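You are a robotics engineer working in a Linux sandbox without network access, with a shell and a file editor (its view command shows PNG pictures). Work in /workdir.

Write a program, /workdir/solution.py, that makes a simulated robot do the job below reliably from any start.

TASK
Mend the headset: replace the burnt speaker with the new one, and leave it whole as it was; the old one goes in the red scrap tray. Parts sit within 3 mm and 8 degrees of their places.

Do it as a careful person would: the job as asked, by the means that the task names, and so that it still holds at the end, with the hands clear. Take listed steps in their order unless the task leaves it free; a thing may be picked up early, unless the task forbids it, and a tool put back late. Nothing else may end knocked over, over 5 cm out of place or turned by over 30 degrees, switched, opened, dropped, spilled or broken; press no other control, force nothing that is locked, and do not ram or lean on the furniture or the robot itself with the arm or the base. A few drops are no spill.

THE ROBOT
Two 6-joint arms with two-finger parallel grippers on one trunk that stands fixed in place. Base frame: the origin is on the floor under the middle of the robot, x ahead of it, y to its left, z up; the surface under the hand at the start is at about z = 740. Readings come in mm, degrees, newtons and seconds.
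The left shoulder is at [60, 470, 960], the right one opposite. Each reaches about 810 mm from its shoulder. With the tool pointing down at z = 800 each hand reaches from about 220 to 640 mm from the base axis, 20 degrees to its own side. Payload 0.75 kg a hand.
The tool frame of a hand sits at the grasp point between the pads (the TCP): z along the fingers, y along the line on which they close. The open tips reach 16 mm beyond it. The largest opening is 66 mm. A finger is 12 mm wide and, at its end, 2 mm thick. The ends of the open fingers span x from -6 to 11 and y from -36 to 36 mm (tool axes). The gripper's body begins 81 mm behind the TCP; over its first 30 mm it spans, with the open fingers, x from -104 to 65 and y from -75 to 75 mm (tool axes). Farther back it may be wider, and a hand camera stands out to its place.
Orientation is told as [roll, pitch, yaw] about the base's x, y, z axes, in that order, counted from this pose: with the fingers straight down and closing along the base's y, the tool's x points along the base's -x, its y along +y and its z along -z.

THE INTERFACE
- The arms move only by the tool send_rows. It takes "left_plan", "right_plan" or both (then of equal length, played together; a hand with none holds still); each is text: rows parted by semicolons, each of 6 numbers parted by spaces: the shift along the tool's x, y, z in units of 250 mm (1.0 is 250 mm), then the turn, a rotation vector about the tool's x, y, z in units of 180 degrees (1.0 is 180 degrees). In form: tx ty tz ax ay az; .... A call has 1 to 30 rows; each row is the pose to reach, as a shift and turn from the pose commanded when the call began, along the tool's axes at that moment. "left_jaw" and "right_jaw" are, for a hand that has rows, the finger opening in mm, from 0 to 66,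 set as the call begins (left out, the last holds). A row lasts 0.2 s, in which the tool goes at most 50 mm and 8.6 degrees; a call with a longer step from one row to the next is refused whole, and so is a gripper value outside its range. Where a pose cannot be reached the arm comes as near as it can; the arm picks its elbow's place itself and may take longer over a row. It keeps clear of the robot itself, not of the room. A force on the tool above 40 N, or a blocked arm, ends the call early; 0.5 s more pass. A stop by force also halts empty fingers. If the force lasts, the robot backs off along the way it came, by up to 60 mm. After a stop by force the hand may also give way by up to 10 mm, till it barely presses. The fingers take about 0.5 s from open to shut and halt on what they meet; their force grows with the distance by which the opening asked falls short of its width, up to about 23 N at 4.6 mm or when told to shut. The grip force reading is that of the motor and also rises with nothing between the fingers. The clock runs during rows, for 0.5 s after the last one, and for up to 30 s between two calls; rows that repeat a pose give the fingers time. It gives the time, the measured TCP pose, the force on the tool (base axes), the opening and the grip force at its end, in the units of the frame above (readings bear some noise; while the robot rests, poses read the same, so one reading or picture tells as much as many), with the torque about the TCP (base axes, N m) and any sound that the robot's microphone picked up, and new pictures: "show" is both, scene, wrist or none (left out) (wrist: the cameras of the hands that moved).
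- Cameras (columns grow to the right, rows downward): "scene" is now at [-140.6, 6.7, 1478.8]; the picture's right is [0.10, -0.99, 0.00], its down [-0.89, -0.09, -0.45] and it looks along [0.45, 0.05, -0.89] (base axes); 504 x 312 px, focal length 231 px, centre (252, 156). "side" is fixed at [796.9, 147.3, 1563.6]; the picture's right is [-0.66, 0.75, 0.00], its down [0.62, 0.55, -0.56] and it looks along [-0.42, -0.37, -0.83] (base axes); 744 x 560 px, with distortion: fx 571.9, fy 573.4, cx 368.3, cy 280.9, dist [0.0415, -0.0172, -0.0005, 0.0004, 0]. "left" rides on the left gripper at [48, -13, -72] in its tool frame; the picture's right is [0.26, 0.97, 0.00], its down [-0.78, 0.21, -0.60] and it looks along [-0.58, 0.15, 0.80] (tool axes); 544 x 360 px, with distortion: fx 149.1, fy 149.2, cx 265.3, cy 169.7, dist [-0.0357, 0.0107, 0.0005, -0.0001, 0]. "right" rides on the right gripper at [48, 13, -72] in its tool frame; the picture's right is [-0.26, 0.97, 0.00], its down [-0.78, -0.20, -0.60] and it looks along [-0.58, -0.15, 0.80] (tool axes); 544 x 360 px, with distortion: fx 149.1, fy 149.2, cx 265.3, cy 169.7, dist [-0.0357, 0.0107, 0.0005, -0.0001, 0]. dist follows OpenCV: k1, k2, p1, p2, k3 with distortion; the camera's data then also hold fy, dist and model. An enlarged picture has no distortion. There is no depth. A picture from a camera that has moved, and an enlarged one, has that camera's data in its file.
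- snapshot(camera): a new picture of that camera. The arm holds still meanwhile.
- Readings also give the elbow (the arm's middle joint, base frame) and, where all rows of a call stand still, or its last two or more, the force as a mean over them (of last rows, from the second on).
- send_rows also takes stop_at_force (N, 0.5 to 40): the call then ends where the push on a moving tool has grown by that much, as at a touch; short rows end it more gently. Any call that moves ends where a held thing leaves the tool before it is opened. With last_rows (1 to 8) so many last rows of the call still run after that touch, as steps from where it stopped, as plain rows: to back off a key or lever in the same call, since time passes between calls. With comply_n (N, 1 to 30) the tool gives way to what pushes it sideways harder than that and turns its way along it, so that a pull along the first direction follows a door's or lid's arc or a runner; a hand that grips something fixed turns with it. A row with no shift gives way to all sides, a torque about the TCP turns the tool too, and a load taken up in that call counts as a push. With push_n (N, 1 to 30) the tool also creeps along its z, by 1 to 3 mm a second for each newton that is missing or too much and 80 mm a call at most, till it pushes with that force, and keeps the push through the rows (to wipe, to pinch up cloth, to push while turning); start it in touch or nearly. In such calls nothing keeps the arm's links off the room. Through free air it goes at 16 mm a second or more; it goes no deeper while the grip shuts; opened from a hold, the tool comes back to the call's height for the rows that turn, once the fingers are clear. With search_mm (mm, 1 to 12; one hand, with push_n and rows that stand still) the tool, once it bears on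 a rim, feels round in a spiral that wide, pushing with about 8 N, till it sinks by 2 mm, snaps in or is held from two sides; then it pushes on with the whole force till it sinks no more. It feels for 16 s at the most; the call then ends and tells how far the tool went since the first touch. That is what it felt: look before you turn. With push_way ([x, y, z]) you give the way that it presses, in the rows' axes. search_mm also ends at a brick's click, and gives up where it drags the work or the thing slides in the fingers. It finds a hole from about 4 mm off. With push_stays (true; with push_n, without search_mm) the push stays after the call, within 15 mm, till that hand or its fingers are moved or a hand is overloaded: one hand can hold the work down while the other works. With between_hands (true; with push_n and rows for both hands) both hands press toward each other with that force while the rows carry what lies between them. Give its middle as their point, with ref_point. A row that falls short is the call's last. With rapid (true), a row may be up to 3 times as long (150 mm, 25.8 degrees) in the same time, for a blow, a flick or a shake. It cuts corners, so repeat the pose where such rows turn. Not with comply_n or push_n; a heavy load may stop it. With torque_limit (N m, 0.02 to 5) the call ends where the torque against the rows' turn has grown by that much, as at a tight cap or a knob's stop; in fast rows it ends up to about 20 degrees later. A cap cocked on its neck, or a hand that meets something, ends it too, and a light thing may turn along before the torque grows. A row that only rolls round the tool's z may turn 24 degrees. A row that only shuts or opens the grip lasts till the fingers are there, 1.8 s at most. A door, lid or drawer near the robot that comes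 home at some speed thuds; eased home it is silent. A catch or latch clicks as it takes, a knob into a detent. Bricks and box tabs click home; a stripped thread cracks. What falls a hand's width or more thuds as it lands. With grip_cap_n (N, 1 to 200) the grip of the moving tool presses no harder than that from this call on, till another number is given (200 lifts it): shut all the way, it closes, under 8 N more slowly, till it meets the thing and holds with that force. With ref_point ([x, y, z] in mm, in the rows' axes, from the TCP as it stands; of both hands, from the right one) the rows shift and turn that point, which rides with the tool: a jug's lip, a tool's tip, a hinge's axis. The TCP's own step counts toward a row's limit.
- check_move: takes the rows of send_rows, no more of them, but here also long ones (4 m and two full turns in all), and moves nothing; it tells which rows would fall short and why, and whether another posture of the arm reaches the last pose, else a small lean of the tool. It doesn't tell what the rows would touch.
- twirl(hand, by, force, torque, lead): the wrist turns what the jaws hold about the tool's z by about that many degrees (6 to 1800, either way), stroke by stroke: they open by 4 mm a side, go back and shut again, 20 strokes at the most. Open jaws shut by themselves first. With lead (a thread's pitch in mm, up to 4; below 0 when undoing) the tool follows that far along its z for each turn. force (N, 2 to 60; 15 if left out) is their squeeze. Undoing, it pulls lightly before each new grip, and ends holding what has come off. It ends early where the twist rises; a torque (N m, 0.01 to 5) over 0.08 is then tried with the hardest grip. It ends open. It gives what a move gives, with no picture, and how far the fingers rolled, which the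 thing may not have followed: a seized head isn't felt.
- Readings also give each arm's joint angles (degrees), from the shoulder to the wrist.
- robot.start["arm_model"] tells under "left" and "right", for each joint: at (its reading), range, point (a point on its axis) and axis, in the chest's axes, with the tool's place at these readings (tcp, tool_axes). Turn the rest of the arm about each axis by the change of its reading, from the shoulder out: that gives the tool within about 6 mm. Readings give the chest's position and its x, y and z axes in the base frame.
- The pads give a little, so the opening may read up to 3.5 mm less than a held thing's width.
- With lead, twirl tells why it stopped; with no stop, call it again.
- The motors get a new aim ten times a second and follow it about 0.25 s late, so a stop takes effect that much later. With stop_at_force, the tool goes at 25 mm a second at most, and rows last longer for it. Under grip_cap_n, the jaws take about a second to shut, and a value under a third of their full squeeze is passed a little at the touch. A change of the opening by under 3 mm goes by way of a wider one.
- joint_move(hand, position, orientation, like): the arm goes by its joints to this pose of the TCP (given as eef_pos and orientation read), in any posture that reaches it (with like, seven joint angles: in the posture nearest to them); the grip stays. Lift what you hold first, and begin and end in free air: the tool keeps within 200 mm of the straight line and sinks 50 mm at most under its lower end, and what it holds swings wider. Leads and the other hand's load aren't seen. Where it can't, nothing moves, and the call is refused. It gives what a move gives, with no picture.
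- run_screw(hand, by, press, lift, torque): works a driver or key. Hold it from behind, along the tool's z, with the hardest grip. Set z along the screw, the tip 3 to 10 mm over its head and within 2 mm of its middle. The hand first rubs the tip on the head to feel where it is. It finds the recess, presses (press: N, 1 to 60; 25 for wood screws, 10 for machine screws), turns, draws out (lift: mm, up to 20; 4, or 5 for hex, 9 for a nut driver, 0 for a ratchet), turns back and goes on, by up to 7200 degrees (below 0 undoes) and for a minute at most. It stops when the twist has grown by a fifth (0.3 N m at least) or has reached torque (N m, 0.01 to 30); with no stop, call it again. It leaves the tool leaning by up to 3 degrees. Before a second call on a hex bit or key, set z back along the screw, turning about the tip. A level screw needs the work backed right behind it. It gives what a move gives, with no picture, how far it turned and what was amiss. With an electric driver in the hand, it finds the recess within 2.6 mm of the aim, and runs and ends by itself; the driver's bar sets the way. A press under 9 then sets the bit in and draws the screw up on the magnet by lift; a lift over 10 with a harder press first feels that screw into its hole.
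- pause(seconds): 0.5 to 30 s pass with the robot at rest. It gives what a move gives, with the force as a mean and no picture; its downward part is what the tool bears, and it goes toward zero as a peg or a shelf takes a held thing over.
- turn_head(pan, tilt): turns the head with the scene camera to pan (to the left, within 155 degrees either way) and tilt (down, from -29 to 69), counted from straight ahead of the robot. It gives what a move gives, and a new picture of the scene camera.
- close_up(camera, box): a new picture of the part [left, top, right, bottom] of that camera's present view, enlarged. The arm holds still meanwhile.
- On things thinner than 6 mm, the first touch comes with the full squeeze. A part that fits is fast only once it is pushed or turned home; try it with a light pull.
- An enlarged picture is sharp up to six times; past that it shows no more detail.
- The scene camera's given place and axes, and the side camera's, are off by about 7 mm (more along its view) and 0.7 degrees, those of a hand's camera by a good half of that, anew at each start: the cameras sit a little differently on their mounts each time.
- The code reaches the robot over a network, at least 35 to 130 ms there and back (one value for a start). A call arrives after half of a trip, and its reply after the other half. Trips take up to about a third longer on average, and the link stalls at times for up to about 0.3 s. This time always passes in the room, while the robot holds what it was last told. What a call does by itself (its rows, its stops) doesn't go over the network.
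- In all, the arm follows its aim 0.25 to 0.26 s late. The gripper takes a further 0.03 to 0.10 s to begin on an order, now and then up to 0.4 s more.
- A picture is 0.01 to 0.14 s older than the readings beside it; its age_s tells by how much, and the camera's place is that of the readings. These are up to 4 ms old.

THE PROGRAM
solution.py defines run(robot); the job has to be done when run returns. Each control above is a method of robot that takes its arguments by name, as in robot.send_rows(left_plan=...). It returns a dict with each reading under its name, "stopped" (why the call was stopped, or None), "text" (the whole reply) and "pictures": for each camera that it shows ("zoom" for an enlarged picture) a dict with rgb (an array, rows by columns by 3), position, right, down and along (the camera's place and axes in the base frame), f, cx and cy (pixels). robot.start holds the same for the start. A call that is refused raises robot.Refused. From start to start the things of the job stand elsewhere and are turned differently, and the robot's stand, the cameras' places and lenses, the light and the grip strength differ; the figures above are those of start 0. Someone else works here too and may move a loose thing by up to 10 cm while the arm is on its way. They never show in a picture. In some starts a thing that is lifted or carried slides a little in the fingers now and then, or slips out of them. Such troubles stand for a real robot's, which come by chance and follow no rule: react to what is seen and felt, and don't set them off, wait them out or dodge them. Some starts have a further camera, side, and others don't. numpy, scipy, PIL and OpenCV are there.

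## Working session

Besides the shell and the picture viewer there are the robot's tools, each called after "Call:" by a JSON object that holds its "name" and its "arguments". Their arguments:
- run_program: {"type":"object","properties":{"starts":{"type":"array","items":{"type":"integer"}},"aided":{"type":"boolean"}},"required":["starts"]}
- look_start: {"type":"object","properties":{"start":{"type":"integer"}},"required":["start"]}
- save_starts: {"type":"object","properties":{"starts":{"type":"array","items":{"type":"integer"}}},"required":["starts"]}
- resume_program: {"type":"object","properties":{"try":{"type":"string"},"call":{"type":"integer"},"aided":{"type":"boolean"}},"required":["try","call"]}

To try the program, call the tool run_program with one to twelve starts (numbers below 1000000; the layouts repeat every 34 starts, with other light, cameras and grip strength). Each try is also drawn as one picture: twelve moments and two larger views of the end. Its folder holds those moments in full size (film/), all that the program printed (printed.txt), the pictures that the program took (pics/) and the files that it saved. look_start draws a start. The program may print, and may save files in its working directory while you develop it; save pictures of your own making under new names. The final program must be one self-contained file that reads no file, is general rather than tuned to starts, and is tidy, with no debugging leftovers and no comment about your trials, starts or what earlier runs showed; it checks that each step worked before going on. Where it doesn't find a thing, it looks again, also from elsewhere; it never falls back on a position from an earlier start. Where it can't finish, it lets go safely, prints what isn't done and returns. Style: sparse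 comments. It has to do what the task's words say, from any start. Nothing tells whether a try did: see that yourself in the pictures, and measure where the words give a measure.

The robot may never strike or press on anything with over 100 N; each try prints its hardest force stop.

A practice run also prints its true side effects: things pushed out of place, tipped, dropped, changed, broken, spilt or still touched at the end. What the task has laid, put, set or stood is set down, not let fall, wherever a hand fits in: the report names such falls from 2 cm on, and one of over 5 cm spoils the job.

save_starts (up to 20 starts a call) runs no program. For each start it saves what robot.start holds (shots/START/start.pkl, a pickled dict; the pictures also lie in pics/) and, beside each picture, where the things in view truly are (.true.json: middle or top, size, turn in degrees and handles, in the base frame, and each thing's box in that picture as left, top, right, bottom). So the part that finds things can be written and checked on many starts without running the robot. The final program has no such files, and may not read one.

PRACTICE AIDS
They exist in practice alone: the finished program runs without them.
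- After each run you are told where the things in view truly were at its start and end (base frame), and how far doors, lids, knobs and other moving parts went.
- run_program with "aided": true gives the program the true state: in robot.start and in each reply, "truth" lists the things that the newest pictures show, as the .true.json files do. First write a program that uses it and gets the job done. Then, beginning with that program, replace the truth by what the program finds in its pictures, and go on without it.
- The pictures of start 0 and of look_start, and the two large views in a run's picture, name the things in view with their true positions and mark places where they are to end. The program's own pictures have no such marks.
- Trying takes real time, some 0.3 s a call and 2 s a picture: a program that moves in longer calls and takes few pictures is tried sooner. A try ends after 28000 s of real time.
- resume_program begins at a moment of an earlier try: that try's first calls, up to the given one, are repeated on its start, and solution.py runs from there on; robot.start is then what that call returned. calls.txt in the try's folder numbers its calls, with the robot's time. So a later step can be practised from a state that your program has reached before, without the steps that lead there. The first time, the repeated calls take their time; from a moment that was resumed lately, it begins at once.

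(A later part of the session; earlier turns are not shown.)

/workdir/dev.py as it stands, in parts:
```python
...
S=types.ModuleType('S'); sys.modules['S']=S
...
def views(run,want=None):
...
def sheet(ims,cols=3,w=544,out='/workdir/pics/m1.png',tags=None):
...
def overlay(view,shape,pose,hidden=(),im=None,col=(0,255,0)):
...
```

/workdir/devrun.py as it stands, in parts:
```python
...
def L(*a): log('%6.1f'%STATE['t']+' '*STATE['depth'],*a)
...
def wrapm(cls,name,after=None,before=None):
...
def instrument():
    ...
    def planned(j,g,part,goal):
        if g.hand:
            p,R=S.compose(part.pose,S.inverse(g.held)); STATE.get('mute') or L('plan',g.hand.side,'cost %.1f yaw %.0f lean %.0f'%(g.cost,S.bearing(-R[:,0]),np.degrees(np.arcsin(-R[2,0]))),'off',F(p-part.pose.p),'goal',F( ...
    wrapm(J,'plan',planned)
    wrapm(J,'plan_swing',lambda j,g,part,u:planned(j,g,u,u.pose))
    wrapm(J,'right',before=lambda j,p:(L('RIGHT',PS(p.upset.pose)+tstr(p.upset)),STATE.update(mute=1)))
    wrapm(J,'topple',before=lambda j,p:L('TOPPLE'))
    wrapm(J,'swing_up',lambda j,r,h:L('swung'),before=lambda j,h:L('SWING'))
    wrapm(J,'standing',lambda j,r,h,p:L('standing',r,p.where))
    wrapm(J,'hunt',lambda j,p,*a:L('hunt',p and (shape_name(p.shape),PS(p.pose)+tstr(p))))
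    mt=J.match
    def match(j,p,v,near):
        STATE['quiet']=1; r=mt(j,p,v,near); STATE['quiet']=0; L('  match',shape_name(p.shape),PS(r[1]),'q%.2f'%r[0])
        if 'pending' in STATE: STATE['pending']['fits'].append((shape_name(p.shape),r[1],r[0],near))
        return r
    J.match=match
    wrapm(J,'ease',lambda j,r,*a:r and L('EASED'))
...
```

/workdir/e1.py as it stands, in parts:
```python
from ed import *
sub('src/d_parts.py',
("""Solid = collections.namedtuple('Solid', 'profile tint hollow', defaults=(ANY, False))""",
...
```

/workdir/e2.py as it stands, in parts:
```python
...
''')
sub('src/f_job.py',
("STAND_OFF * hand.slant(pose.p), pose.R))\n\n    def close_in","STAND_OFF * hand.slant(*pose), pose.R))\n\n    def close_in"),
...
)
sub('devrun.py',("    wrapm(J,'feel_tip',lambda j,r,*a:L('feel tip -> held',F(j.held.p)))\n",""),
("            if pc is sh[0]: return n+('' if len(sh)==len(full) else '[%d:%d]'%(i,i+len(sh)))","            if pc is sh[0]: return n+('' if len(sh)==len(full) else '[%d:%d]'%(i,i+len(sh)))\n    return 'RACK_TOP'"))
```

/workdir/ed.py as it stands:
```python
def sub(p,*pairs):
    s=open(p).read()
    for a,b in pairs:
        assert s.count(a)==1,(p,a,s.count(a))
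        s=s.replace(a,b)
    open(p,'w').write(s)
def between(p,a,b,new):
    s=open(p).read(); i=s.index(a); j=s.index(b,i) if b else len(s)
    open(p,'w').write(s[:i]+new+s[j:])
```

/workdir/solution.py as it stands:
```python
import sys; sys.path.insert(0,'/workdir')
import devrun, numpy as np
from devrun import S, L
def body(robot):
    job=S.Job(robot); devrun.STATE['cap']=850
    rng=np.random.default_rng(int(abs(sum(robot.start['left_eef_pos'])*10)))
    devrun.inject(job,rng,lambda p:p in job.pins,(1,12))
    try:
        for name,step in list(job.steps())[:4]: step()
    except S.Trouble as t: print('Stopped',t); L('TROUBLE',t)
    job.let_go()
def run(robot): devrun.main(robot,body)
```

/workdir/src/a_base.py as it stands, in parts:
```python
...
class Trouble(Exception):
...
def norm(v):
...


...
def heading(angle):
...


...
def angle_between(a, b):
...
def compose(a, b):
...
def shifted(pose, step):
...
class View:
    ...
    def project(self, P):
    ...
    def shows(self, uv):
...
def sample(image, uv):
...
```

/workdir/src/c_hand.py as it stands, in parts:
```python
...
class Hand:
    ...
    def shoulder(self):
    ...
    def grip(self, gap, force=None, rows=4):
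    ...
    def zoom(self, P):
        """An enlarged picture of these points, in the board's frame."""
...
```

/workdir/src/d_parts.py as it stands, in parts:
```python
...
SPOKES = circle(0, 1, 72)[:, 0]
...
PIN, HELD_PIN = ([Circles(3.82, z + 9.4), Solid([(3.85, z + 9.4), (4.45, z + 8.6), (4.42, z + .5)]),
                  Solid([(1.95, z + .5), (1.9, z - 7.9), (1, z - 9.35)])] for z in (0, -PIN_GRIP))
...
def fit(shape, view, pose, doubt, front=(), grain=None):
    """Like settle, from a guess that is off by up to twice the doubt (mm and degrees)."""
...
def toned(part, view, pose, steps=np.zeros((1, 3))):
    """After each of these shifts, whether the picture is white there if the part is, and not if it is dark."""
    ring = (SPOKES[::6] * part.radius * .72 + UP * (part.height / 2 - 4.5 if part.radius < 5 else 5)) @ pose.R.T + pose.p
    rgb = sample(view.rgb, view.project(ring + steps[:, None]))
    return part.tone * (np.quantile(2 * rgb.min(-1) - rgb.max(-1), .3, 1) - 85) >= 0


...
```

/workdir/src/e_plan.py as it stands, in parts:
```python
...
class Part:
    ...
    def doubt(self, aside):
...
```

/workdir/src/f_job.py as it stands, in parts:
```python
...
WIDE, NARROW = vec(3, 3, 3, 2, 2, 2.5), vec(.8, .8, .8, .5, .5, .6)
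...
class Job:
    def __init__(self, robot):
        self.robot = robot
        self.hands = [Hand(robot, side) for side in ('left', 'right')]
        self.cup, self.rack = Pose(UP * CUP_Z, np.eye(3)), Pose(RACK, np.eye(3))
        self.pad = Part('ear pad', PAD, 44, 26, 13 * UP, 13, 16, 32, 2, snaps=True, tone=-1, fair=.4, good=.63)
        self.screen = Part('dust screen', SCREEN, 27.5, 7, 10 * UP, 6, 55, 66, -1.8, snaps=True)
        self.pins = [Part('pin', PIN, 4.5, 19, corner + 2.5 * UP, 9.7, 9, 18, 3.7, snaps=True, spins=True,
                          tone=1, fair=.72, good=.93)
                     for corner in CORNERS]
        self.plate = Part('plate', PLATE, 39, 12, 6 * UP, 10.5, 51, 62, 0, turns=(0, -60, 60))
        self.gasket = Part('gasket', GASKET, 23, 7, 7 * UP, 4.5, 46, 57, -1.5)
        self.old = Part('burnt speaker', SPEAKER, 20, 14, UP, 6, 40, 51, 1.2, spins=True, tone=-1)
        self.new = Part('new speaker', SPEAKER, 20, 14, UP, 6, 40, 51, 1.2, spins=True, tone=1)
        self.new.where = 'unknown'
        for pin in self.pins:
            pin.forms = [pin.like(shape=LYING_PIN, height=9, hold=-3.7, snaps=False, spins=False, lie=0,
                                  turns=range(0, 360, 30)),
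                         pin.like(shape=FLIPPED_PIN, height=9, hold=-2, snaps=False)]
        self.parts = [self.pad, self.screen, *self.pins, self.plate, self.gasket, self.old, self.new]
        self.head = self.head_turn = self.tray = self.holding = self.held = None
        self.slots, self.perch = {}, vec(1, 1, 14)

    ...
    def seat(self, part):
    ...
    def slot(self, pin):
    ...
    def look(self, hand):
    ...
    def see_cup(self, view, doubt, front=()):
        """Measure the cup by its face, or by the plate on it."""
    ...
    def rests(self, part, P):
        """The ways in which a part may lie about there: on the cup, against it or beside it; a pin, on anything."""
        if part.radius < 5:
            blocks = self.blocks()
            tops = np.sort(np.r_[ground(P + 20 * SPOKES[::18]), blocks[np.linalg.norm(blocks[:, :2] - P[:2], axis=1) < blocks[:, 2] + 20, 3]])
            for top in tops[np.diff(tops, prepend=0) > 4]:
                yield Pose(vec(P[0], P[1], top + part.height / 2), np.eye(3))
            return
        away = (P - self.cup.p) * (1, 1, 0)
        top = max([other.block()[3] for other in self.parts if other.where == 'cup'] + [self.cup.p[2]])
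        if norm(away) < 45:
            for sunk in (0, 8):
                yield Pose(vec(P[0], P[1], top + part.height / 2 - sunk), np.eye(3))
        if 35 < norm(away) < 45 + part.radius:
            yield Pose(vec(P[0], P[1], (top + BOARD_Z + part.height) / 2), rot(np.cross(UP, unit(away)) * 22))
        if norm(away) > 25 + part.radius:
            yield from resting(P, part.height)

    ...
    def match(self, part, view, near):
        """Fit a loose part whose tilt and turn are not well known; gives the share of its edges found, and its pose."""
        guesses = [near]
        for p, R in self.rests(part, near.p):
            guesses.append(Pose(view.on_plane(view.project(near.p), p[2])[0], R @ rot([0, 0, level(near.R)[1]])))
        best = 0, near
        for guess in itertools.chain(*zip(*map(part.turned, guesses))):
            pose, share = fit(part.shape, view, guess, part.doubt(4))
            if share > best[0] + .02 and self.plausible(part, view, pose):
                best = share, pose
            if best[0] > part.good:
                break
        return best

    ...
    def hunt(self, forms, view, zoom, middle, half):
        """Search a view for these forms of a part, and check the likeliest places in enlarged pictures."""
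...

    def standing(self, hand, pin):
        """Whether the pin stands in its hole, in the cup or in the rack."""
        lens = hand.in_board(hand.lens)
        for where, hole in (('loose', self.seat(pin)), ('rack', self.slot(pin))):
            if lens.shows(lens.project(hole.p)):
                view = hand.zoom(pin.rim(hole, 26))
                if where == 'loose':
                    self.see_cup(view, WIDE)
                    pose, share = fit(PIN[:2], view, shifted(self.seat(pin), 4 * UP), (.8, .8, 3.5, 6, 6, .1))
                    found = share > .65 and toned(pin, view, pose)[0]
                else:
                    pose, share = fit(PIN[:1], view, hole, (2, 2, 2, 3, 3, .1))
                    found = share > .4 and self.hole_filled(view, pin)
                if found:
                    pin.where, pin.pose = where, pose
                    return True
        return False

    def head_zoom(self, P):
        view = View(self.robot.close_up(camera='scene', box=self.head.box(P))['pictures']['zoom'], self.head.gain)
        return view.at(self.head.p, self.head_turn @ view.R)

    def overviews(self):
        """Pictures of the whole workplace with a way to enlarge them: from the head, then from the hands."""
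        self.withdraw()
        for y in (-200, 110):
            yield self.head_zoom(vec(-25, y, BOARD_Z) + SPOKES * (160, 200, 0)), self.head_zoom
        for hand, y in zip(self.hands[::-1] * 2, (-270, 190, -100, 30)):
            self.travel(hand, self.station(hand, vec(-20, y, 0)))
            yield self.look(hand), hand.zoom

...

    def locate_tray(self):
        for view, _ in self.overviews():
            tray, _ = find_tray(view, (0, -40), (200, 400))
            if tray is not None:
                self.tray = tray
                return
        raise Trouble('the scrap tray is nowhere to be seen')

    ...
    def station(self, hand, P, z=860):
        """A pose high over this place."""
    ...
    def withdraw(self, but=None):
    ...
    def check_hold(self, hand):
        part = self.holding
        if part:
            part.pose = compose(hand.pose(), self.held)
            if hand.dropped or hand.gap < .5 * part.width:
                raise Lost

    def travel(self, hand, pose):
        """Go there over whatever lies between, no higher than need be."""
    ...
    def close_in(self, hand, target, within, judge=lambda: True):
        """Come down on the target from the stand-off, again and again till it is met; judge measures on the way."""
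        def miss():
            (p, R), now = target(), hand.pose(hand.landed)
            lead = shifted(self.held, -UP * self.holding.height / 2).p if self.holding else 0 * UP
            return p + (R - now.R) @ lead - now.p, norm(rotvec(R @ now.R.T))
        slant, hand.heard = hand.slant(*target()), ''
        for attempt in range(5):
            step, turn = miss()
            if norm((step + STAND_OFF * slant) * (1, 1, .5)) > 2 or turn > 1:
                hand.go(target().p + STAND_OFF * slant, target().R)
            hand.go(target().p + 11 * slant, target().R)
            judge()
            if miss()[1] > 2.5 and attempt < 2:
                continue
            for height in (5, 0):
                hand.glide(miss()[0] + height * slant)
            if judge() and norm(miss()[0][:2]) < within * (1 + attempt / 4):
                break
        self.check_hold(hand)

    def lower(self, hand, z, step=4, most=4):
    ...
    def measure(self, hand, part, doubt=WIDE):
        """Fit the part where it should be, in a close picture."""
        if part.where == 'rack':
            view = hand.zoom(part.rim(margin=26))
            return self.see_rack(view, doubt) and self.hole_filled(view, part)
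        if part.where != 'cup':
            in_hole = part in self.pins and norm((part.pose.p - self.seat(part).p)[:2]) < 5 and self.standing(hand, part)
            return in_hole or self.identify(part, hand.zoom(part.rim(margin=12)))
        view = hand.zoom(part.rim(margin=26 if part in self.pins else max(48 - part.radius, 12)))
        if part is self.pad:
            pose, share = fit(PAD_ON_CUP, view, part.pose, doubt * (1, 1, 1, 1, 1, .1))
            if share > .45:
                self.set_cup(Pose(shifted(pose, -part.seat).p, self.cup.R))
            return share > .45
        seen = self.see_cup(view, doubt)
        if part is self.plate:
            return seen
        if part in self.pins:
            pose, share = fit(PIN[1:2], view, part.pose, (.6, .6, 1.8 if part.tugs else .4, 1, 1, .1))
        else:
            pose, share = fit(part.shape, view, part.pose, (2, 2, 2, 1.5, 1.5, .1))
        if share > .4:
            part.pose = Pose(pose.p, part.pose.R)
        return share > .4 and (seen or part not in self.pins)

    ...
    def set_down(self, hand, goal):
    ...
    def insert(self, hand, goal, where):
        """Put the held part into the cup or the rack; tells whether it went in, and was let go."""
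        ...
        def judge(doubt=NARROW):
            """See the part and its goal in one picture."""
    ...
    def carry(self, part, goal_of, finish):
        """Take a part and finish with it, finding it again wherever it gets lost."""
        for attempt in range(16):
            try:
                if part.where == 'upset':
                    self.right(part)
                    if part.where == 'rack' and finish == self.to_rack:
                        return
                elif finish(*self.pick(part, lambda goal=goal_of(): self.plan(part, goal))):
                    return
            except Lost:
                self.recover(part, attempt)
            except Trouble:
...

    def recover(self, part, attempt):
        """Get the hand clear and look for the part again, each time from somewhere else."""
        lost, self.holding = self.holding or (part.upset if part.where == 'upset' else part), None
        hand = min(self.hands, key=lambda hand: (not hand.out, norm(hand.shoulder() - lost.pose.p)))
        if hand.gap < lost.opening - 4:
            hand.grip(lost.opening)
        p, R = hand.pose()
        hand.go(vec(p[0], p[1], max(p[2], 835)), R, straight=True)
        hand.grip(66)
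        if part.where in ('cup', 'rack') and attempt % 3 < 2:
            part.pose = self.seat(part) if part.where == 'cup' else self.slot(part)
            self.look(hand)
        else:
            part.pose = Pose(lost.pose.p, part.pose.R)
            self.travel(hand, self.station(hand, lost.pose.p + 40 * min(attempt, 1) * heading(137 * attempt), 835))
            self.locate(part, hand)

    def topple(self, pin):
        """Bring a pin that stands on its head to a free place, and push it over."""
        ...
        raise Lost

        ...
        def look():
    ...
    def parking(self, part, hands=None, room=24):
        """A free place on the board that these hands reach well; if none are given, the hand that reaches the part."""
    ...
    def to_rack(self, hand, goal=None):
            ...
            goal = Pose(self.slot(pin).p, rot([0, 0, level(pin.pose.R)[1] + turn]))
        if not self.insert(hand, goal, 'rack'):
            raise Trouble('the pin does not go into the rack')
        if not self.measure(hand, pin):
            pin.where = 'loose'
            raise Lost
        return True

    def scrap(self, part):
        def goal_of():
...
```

```bash
cd /workdir && sed -n '1215,1222p' runs/048_start1/dev.txt | cut -c1-130; python3 - <<'E'
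from dev import *
ims=[]
for run,ks in (('048_start1',(176,)),('048_start2',(25,)),('048_start20',(39,)),('048_start5',(145,)),('048_start0',(104,108))):
  for d in views(run,lambda d:d['k'] in ks):
    v=d['view']; im=np.ascontiguousarray((255*(v.rgb.clip(0,255)/255)**.8).astype(np.uint8))
    for n,P,q,_ in d['fits']:
        if n in('PIN','PIN[0:2]','PIN[0:1]'):
            ring=(S.SPOKES[::6]*3.24+S.UP*5)@P.R.T+P.p; rgb=S.sample(v.rgb,v.project(ring)); print(run,n,q,np.sort(2*rgb.min(-1)-rgb.max(-1)).round(),rgb[0].round())
            im=overlay(v,S.PIN[:{'PIN':3,'PIN[0:2]':2,'PIN[0:1]':1}[n]],P,im=im)
    ims.append(im)
sheet(ims,3,544)
E
```

```text
 666.5     fit PIN[0:2] [23.1 -22.1 780.3] t[-5.7 -8.4] y-3.7 d [-0.2 0.2 1.3] q0.71
 666.5   zoom #177 call 736
 666.5     fit PIN[0:1] [134.4 57.1 763.9] t[-0.1 -1.1] y-0.1 d [0.0 0.0 0.0] q0.00
 666.5   standing False unknown
 666.5     search [21 -21 783]0.94 [70 -162 755]0.90 [16 -17 790]0.83 [28 -27 770]0.83
 666.5     search [69 -147 776]0.88 [41 -38 756]0.72 [136 -69 800]0.72 [138 -60 799]0.68
 666.5     search [85 -10 764]0.76 [-11 44 766]0.75 [75 -6 777]0.75 [36 -114 757]0.72
 666.5   zoom #178 call 737
048_start1 PIN[0:2] 0.7090909090909091 [ 40.  46.  47.  59.  76. 113. 125. 178. 180. 181. 181. 182.] [225. 211. 203.]
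048_start2 PIN 0.6885245901639344 [128. 128. 135. 136. 157. 183. 192. 207. 209. 215. 215. 216.] [268. 257. 230.]
048_start20 PIN 0.6567164179104478 [110. 121. 144. 145. 163. 181. 188. 188. 192. 192. 195. 195.] [263. 253. 227.]
048_start5 PIN 0.625 [152. 158. 165. 167. 190. 195. 197. 202. 203. 205. 206. 214.] [277. 263. 237.]
048_start0 PIN[0:1] 0.47058823529411764 [ 25.  30. 135. 139. 162. 162. 172. 185. 186. 192. 197. 218.] [46. 43. 38.]
```

View /workdir/pics/m1.png

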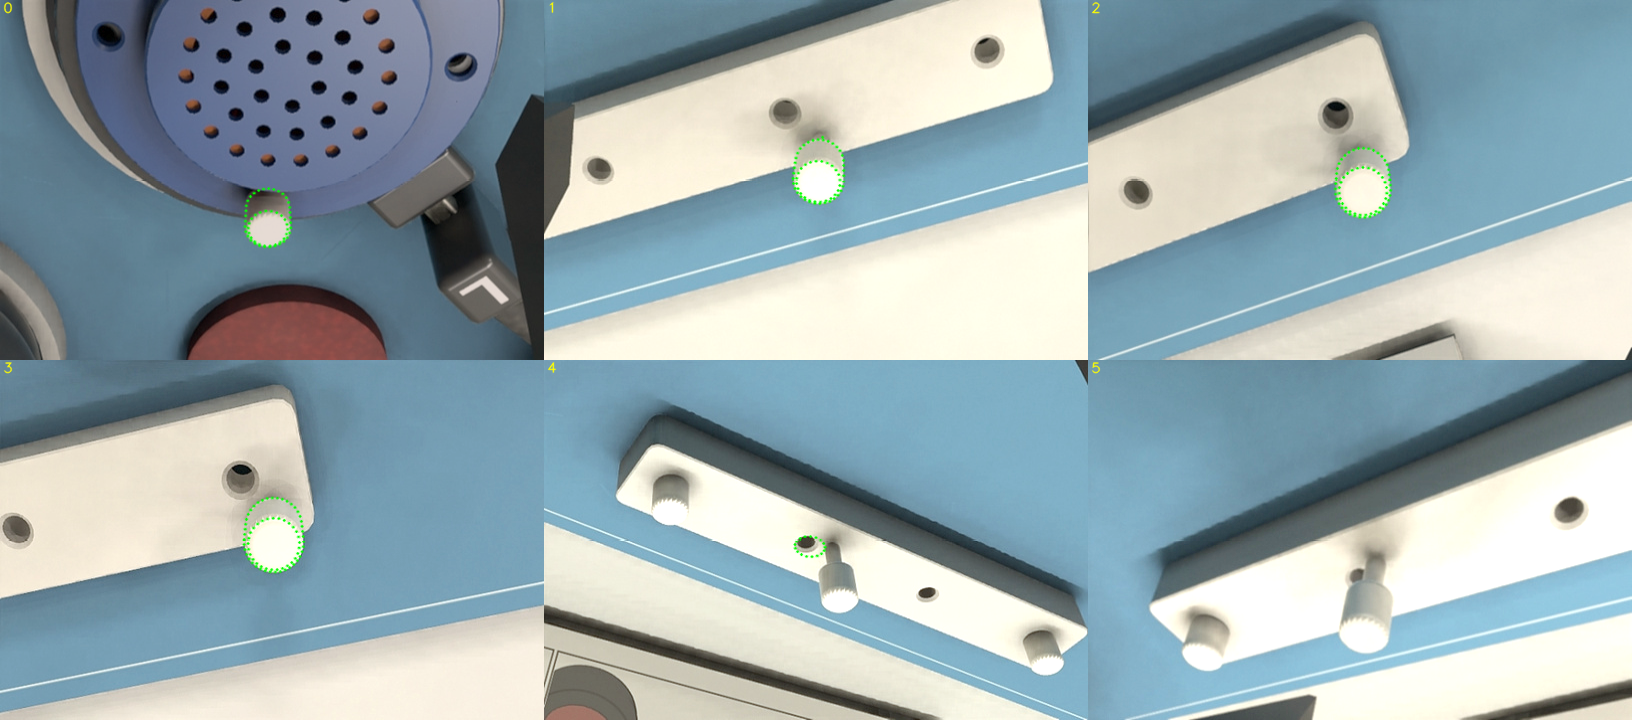

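```bash
cd /workdir && python3 - <<'E'
from ed import *
sub('src/d_parts.py',
("UP * (part.height / 2 - 4.5 if part.radius < 5 else 5))","UP * (part.height / 2 if part.lie is None else 1.5))"))
sub('src/f_job.py',
("tone=1, fair=.72, good=.93)","tone=1, fair=.58, good=.93)"),
("self.head = self.head_turn = self.tray = self.holding = self.held = None\n        self.slots, self.perch = {}, vec(1, 1, 14)",
 "self.head = self.head_turn = self.tray = self.holding = self.held = self.last_place = None\n        self.slots, self.perch, self.searches = {}, vec(1, 1, 14), 0"),
("""            pose, share = fit(part.shape, view, guess, part.doubt(4))
""","""            pose, share = fit(part.shape, view, guess, part.doubt(4))
            share -= angle_between(pose.R[:, 2], guess.R[:, 2]) / 250
"""),
("""            part.pose = compose(hand.pose(), self.held)
            if hand.dropped""","""            part.pose = compose(hand.pose(), self.held)
            self.last_place = part.pose.p
            if hand.dropped"""),
("""            in_hole = part in self.pins and norm((part.pose.p - self.seat(part).p)[:2]) < 5 and self.standing(hand, part)
""","""            in_hole = part in self.pins and norm((part.pose.p - self.seat(part).p)[:2]) < 5 and self.in_cup(hand, part)
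"""),
("""            if judge() and norm(miss()[0][:2]) < within * (1 + attempt / 4):
                break
        self.check_hold(hand)
""","""            seen = judge()
            if seen and norm(miss()[0][:2]) < within * (1 + attempt / 4):
                break
        self.check_hold(hand)
        return seen
"""),
("""        if part.radius < 5:
            self.close_in(hand, over, .9, lambda: self.measure(hand, part, NARROW) or self.measure(hand, part))
        else:
            self.close_in(hand, over, 1.2)
""","""        if part.radius > 5:
            self.close_in(hand, over, 1.2)
        elif not self.close_in(hand, over, .9, lambda: self.measure(hand, part, NARROW) or self.measure(hand, part)):
            raise Lost
"""),
("""        for attempt in range(16):
            try:""","""        self.last_place = part.pose.p
        for attempt in range(16):
            try:"""),
("""        if not self.insert(hand, goal, 'rack'):
            raise Trouble('the pin does not go into the rack')
        if not self.measure(hand, pin):
            pin.where = 'loose'
            raise Lost
        return True
""","""        if not self.insert(hand, goal, 'rack'):
            self.set_down(hand, self.parking(pin, [hand]))
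            return False
        if not self.measure(hand, pin):
            pin.where = 'loose'
            raise Lost
        return True
"""),
)
between('src/f_job.py',"    def standing(","    def head_zoom(",'''    def in_cup(self, hand, pin):
        """Whether a loose pin stands in its hole of the cup."""
        view = hand.zoom(pin.rim(self.seat(pin), 26))
        self.see_cup(view, WIDE)
        pose, share = fit(PIN[:2], view, shifted(self.seat(pin), 4 * UP), (.8, .8, 3.5, 6, 6, .1))
        if share > .62 and toned(pin, view, pose)[0]:
            pin.where, pin.pose = 'loose', pose
            return True
        return False

    def in_hole(self, hand, view, pin):
        """Whether a lost pin stands in its hole, in the rack or in the cup."""
        pin.where, pin.pose = 'rack', self.slot(pin)
        if view.shows(view.project(pin.pose.p)) and self.measure(hand, pin):
            return True
        pin.where = 'unknown'
        return view.shows(view.project(self.seat(pin).p)) and self.in_cup(hand, pin)

''')
between('src/f_job.py',"    def overviews(","    def locate_tray(",'''    def overviews(self, head=True):
        """Pictures of the whole workplace with a way to enlarge them: from the head, then from the hands."""
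        self.withdraw()
        for y in (-200, 110) * head:
            yield self.head_zoom(vec(-25, y, BOARD_Z) + SPOKES * (160, 200, 0)), self.head_zoom
        for hand, y in zip(self.hands[::-1] * 2, (-270, 190, -100, 30)):
            self.travel(hand, self.station(hand, vec(-20, y, 0)))
            yield self.look(hand), hand.zoom

    def locate(self, part, hand=None):
        """Find the part, right way up or upset: first about its last place, each time from elsewhere."""
        forms, is_pin = [part, *part.forms], part in self.pins

        def found(*field):
            form = self.hunt(forms, *field)
            if form:
                part.where, part.upset = 'loose' if form is part else 'upset', form
            return form
        for form in forms:
            form.where = 'unknown'
        for _ in range(4 * bool(hand)):
            self.searches += 1
            self.travel(hand, self.station(hand, self.last_place + 35 * heading(137 * self.searches), 835))
            view = self.look(hand)
            if is_pin and self.in_hole(hand, view, part) or found(view, hand.zoom, self.last_place, (120, 120)):
                return
        if not any(found(view, zoom, vec(-10, -40, 0), (200, 360)) for view, zoom in self.overviews(not is_pin)):
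            raise Trouble('the %s is nowhere to be seen' % part.name)

''')
between('src/f_job.py',"    def recover(","    def topple(",'''    def recover(self, part, attempt):
        """Get the hand clear and look for the part again."""
        stays = part.where in ('cup', 'rack') and (self.holding or attempt % 2 == 0)
        opening, self.holding = (self.holding or part).opening, None
        hand = min(self.hands, key=lambda hand: (not hand.out, norm(hand.shoulder() - self.last_place)))
        if hand.gap < opening - 4:
            hand.grip(opening)
        p, R = hand.pose()
        hand.go(vec(p[0], p[1], max(p[2], 835)), R, straight=True)
        hand.grip(66)
        if stays:
            part.pose = self.seat(part) if part.where == 'cup' else self.slot(part)
            self.look(hand)
        else:
            self.locate(part, hand)

''')
sub('devrun.py',("wrapm(J,'standing',lambda j,r,h,p:L('standing',r,p.where))","wrapm(J,'in_hole',lambda j,r,h,v,p:L('standing',r,p.where))"))
E
sed -i 's/\[(\x27047_start27\x27,45,46).*\]): print/[(\x27048_start2\x27,22,25),(\x27048_start20\x27,37,39),(\x27047_start27\x27,45,46),(\x27047_start1\x27,24,25),(\x27046_start18\x27,22,23),(\x27047_start0\x27,25,27)]): print/' tl.py && python3 tl.py | cut -c1-200; grep -n "close_in" src/f_job.py
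```

```text
048_start2 22 true [('[141 142 772]', 0)]
   2.8s lie[149 139 766]0.89 up[151 139 761]0.89 up[141 142 774]0.89 up[288 21 747]0.84 lie[155 137 755]0.84 flip[136 136 757]0.80 lie[155 137 754]0.79
   zoom up [140.6 142.6 778.1] t[-1.2 -3.8] y0.0 Q0.71 | lie [143.8 141.4 774.4] t[3.1 5.2] y162.3 Q0.52 | flip [140.6 142.6 781.1] t[-2.0 -6.2] y-0.0 Q0.53 4.5s
048_start20 37 true [('[142 179 772]', 0), ('[134 97 762]', 0)]
   2.9s lie[146 179 769]0.95 up[142 180 775]0.94 flip[225 106 744]0.88 up[150 178 761]0.83 lie[149 178 765]0.79 lie[148 178 768]0.75 lie[259 84 747]0.73
   zoom up [141.8 180.5 778.5] t[-1.0 -2.7] y-0.1 Q0.61 | lie [145.2 178.8 772.5] t[3.2 2.5] y-1.8 Q0.48 | flip [142.1 180.4 781.2] t[-1.0 -2.5] y-0.1 Q0.60 4.9s
047_start27 45 true [('[174 48 755]', 90), ('[134 98 762]', 0)]
   2.5s lie[145 94 756]0.74 up[173 44 749]0.72 up[163 49 760]0.72 lie[274 80 745]0.71 lie[276 80 744]0.71 lie[322 61 747]0.69 lie[321 61 747]0.69
   zoom up [169.6 45.6 753.6] t[-12.4 -1.4] y0.7 Q0.42 | lie [169.2 47.0 758.2] t[1.0 -0.1] y176.9 Q0.79 | flip [167.0 47.2 757.2] t[-9.5 -7.1] y0.0 Q0.50 3.4s
047_start1 24 true [('[115 56 760]', 180)]
   2.6s flip[116 54 759]0.89 flip[113 58 769]0.84 up[114 56 760]0.83 up[258 15 750]0.71 lie[9 42 757]0.71 lie[23 41 765]0.70 lie[3 43 756]0.67
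   zoom up [111.8 58.9 763.0] t[-7.1 -8.0] y-0.2 Q0.66 | lie [117.0 53.7 753.2] t[8.5 8.2] y135.7 Q0.61 | flip [114.3 56.4 759.7] t[-0.1 -0.6] y-0.0 Q0.91 3.7s
046_start18 22 true [('[31 17 776]', 89)]
   2.4s lie[29 24 787]0.95 lie[28 21 782]0.95 lie[28 20 780]0.89 up[26 18 771]0.61 lie[23 9 758]0.59 flip[19 12 757]0.57 up[34 34 796]0.52
   zoom up [31.3 26.2 786.0] t[-8.9 -0.3] y118.0 Q0.40 | lie [27.9 20.6 780.7] t[-2.3 3.2] y137.3 Q0.95 | flip [22.0 9.8 759.6] t[-0.9 9.1] y117.2 Q0.18 0.9s
047_start0 25 true [('[134 57 762]', 0)]
   2.4s lie[133 54 755]0.78 flip[229 64 745]0.76 up[135 45 762]0.74 lie[60 -5 799]0.74 flip[125 47 769]0.74 up[57 -8 803]0.72 flip[134 54 756]0.72
   zoom up [104.0 31.1 802.1] t[1.5 -4.7] y0.0 Q0.00 | lie [104.0 31.1 802.1] t[1.5 -4.7] y0.0 Q0.00 | flip [104.0 31.1 802.1] t[1.5 -4.7] y0.0 Q0.00 0.2s
324:    def close_in(self, hand, target, within, judge=lambda: True):
440:            self.close_in(hand, over, 1.2)
441:        elif not self.close_in(hand, over, .9, lambda: self.measure(hand, part, NARROW) or self.measure(hand, part)):
577:            self.close_in(hand, over, .6 if is_pin or part is self.plate else .8, judge)
617:        self.close_in(hand, lambda: over, .8)
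734:        self.close_in(hand, lambda: start, 1.5)
```

```bash
cd /workdir && cp solution.py inj_pins.py && cat src/*.py > solution.py && python3 -c "import solution"
```

```text
(no output)
```

Call:
{"name": "run_program", "arguments": {"starts": [104,109,115]}}

```text
start 104: the program ran to its end; ended at 813 s after 982 calls; force stops 0; side effects: none; picture: runs/049_start104/film.png
truly, at the start (base frame, mm): new speaker middle [324.0, -85.0, 758.0], turned -99.0 degrees; red dust screen middle [423.0, 20.0, 777.0], turned -90.0 degrees; black ear pad middle [423.0, 20.0, 780.0], turned -90.0 degrees; scrap top [312.0, -232.0, 755.0], turned -158.0 degrees; red scrap tray middle [312.0, -232.0, 760.0], turned -158.0 degrees; black headset middle [482.0, -49.0, 772.0], turned -90.0 degrees; blue project board middle [452.0, 2.0, 765.0], turned -90.0 degrees
truly, at the end (base frame, mm): new speaker middle [424.0, 22.0, 770.0], turned -60.0 degrees; blue speaker plate middle [423.0, 21.0, 775.0], turned -91.0 degrees; white pin middle [447.0, -2.0, 772.0], turned -81.0 degrees; white pin middle [448.0, 44.0, 772.0], turned -89.0 degrees; red dust screen middle [423.0, 21.0, 779.0], turned -91.0 degrees; black ear pad middle [424.0, 22.0, 782.0], turned -91.0 degrees; burnt speaker middle [311.0, -231.0, 762.0], turned -48.0 degrees; scrap top [312.0, -232.0, 755.0], turned -158.0 degrees; red scrap tray middle [312.0, -232.0, 760.0], turned -158.0 degrees; green t-shirt middle [619.0, -472.0, 773.0]; blue t-shirt middle [619.0, 464.0, 773.0]; yellow basket middle [632.0, -466.0, 770.0], turned -90.0 degrees; cream basket middle [632.0, 470.0, 770.0], turned -90.0 degrees; black headset middle [481.0, -49.0, 774.0], turned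 -91.0 degrees

start 109: the program ran to its end; ended at 830 s after 1027 calls; force stops 0; side effects: none; picture: runs/049_start109/film.png
truly, at the start (base frame, mm): new speaker middle [373.0, -309.0, 749.0], turned 12.0 degrees; red dust screen middle [423.0, 20.0, 777.0], turned -90.0 degrees; black ear pad middle [423.0, 20.0, 780.0], turned -90.0 degrees; scrap top [487.0, -238.0, 755.0], turned -90.0 degrees; black headset middle [482.0, -49.0, 772.0], turned -90.0 degrees; red scrap tray middle [487.0, -238.0, 760.0], turned -90.0 degrees; blue project board middle [452.0, 2.0, 765.0], turned -90.0 degrees
truly, at the end (base frame, mm): new speaker middle [424.0, 22.0, 770.0], turned -11.0 degrees; blue speaker plate middle [424.0, 21.0, 775.0], turned -91.0 degrees; white pin middle [447.0, -2.0, 771.0], turned -82.0 degrees; white pin middle [447.0, 44.0, 772.0], turned -82.0 degrees; white pin middle [401.0, 45.0, 771.0], turned -112.0 degrees; white pin middle [400.0, -1.0, 771.0], turned -76.0 degrees; red dust screen middle [424.0, 21.0, 779.0], turned -91.0 degrees; black ear pad middle [424.0, 21.0, 782.0], turned -94.0 degrees; burnt speaker middle [486.0, -237.0, 762.0], turned -90.0 degrees; scrap top [487.0, -238.0, 755.0], turned -90.0 degrees; red scrap tray middle [487.0, -238.0, 760.0], turned -90.0 degrees; blue t-shirt middle [619.0, 464.0, 773.0]; green t-shirt middle [620.0, -472.0, 773.0]; cream basket middle [632.0, 470.0, 770.0], turned -90.0 degrees; yellow basket middle [632.0, -466.0, 770.0], turned -90.0 degrees; black headset middle [482.0, -49.0, 774.0], turned -91.0 degrees

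start 115: the program ran to its end; ended at 1462 s after 1258 calls; force stops 0; side effects: none; picture: runs/049_start115/film.png
truly, at the start (base frame, mm): new speaker middle [286.0, -243.0, 747.0], turned -14.0 degrees; red dust screen middle [423.0, 20.0, 777.0], turned -90.0 degrees; black ear pad middle [423.0, 20.0, 780.0], turned -90.0 degrees; scrap top [409.0, -270.0, 755.0], turned -79.0 degrees; blue project board middle [452.0, 2.0, 765.0], turned -90.0 degrees; black headset middle [482.0, -49.0, 772.0], turned -90.0 degrees; red scrap tray middle [409.0, -270.0, 760.0], turned -79.0 degrees
truly, at the end (base frame, mm): new speaker middle [424.0, 21.0, 770.0], turned 52.0 degrees; orange gasket middle [424.0, 21.0, 776.0], turned -93.0 degrees; blue speaker plate middle [424.0, 208.0, 757.0], turned -91.0 degrees; white pin middle [557.0, 157.0, 762.0], turned -83.0 degrees; white pin middle [557.0, 117.0, 762.0], turned -20.0 degrees; white pin middle [557.0, 77.0, 762.0], turned -94.0 degrees; white pin middle [557.0, 197.0, 762.0], turned -30.0 degrees; red dust screen middle [453.0, 123.0, 755.0], turned -91.0 degrees; black ear pad middle [357.0, 120.0, 764.0], turned -90.0 degrees; burnt speaker middle [415.0, -267.0, 762.0], turned -79.0 degrees; scrap top [409.0, -270.0, 755.0], turned -79.0 degrees; red scrap tray middle [409.0, -270.0, 760.0], turned -79.0 degrees; blue t-shirt middle [619.0, 464.0, 773.0]; green t-shirt middle [620.0, -472.0, 773.0]; cream basket middle [632.0, 470.0, 770.0], turned -90.0 degrees; yellow basket middle [632.0, -466.0, 770.0], turned -90.0 degrees
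Stopped: the plate does not stay in the fingers or in its place. Not done: fit the plate; fit the pin; fit the pin; fit the pin; fit the pin; fit the dust screen; fit the ear pad.
```

```bash
cd /workdir && mkdir -p bak/src_049run && cp src/*.py bak/src_049run/
```

```text
(no output)
```

```bash
cd /workdir/runs/049_start115 && ls | head; ls pics | wc -l; head -3 calls.txt; awk 'NR>640' calls.txt | awk '{print $1,$2,$3,$4}' | awk '{k=$0; if($0 !~ /joint_move/) print}' | head -5; ls pics | tail -3; cat pics/$(ls pics | grep json | tail -1)
```

```text
calls.txt
film
film.png
pics
printed.txt
solution.py
766
1 2.1 s joint_move
2 3.9 s joint_move
3 5.2 s turn_head
644 529.4 s close_up
645 531.1 s send_rows
649 533.7 s close_up
652 537.3 s send_rows
653 537.6 s snapshot
998_zoom.png
999_zoom.json
999_zoom.png
{"position": [-136.2, -0.1, 1482.6], "right": [-0.0014, -1.0, 0.0], "down": [-0.8653, 0.0012, -0.5013], "along": [0.5013, -0.0007, -0.8653], "f": 999.8, "cx": 417.8, "cy": 253.5, "age_s": 0.048}
```

View /workdir/runs/049_start115/film.png

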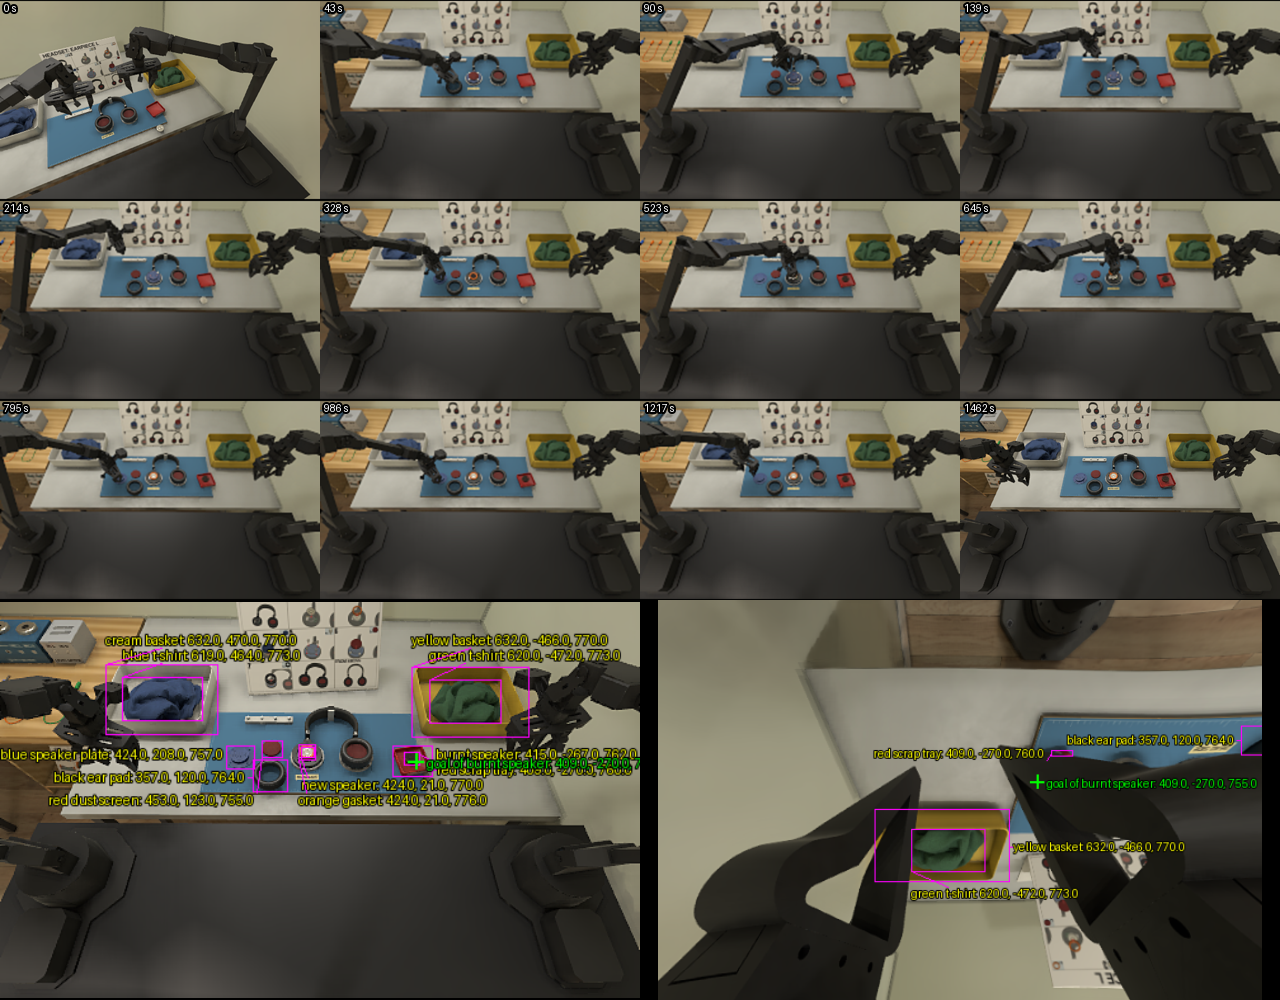

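```bash
cd /workdir && cat > shp.py <<'E'
"""shp.py RUN COLS W from to step: sheet of the program's own pictures by call number"""
from dev import *
from PIL import Image
run=sorted(glob.glob('runs/%s*'%sys.argv[1]),key=len)[0]; cols,w,a,b,step=map(int,sys.argv[2:7])
fs=sorted(glob.glob(run+'/pics/*.png'),key=lambda f:int(os.path.basename(f).split('_')[0]))
fs=[f for f in fs if a<=int(os.path.basename(f).split('_')[0])<=b][::step]
sheet([np.array(Image.open(f).convert('RGB')).astype(float) for f in fs],cols,w,tags=[os.path.basename(f)[:-4] for f in fs])
E
awk '$2>640 && $2<790' runs/049_start115/calls.txt | awk '{printf "%s:%s:%s ", $1,$2,substr($4,1,4)}'; python3 - <<'E'
import glob,os
fs=sorted(int(os.path.basename(f).split('_')[0]) for f in glob.glob('/workdir/runs/049_start115/pics/*.png')); print(len(fs),fs[-1])
E
```

```text
783:641.0:join 784:641.7:join 785:642.0:clos 786:643.0:join 787:643.8:join 788:644.1:clos 789:645.1:join 790:645.9:join 791:646.2:clos 792:647.1:join 793:647.9:join 794:648.2:clos 795:649.2:join 796:649.9:join 797:650.7:join 798:651.5:join 799:651.8:clos 800:653.4:send 801:654.2:join 802:655.0:join 803:655.8:join 804:656.1:clos 805:657.0:join 806:658.3:join 807:659.6:join 808:660.4:join 809:661.8:send 810:662.1:snap 811:662.5:clos 812:664.7:join 813:665.5:join 814:667.1:send 815:668.1:join 816:669.0:join 817:669.2:snap 818:673.3:join 819:673.6:snap 820:676.7:clos 821:679.4:clos 822:682.9:join 823:683.7:join 824:684.0:snap 825:688.2:join 826:689.0:join 827:689.3:snap 828:693.3:join 829:694.1:join 830:695.6:join 831:695.7:clos 832:699.1:clos 833:702.6:clos 834:704.5:join 835:704.8:snap 836:706.5:join 837:707.9:send 838:708.1:snap 839:708.5:clos 840:710.5:join 841:711.4:join 842:713.2:send 843:714.4:join 844:714.7:snap 845:717.7:clos 846:721.4:join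 847:722.1:join 848:722.5:snap 849:726.4:join 850:726.7:snap 851:730.5:join 852:731.3:join 853:731.6:snap 854:735.4:join 855:737.1:join 856:737.1:clos 857:741.1:clos 858:745.2:clos 859:747.1:join 860:747.4:snap 861:749.1:join 862:750.4:send 863:750.7:snap 864:751.1:clos 865:753.1:join 866:754.0:join 867:755.6:send 868:756.6:join 869:756.9:snap 870:760.7:join 871:761.0:snap 872:763.7:clos 873:767.2:join 874:767.9:join 875:768.2:snap 876:772.2:join 877:773.0:join 878:773.3:snap 879:776.4:clos 880:779.6:join 881:780.4:join 882:782.0:join 883:782.0:clos 884:785.8:clos 885:789.7:clos 383 1325
```

```bash
cd /workdir && python3 shp.py 049_start115 4 408 860 912 1
```

```text
(no output)
```

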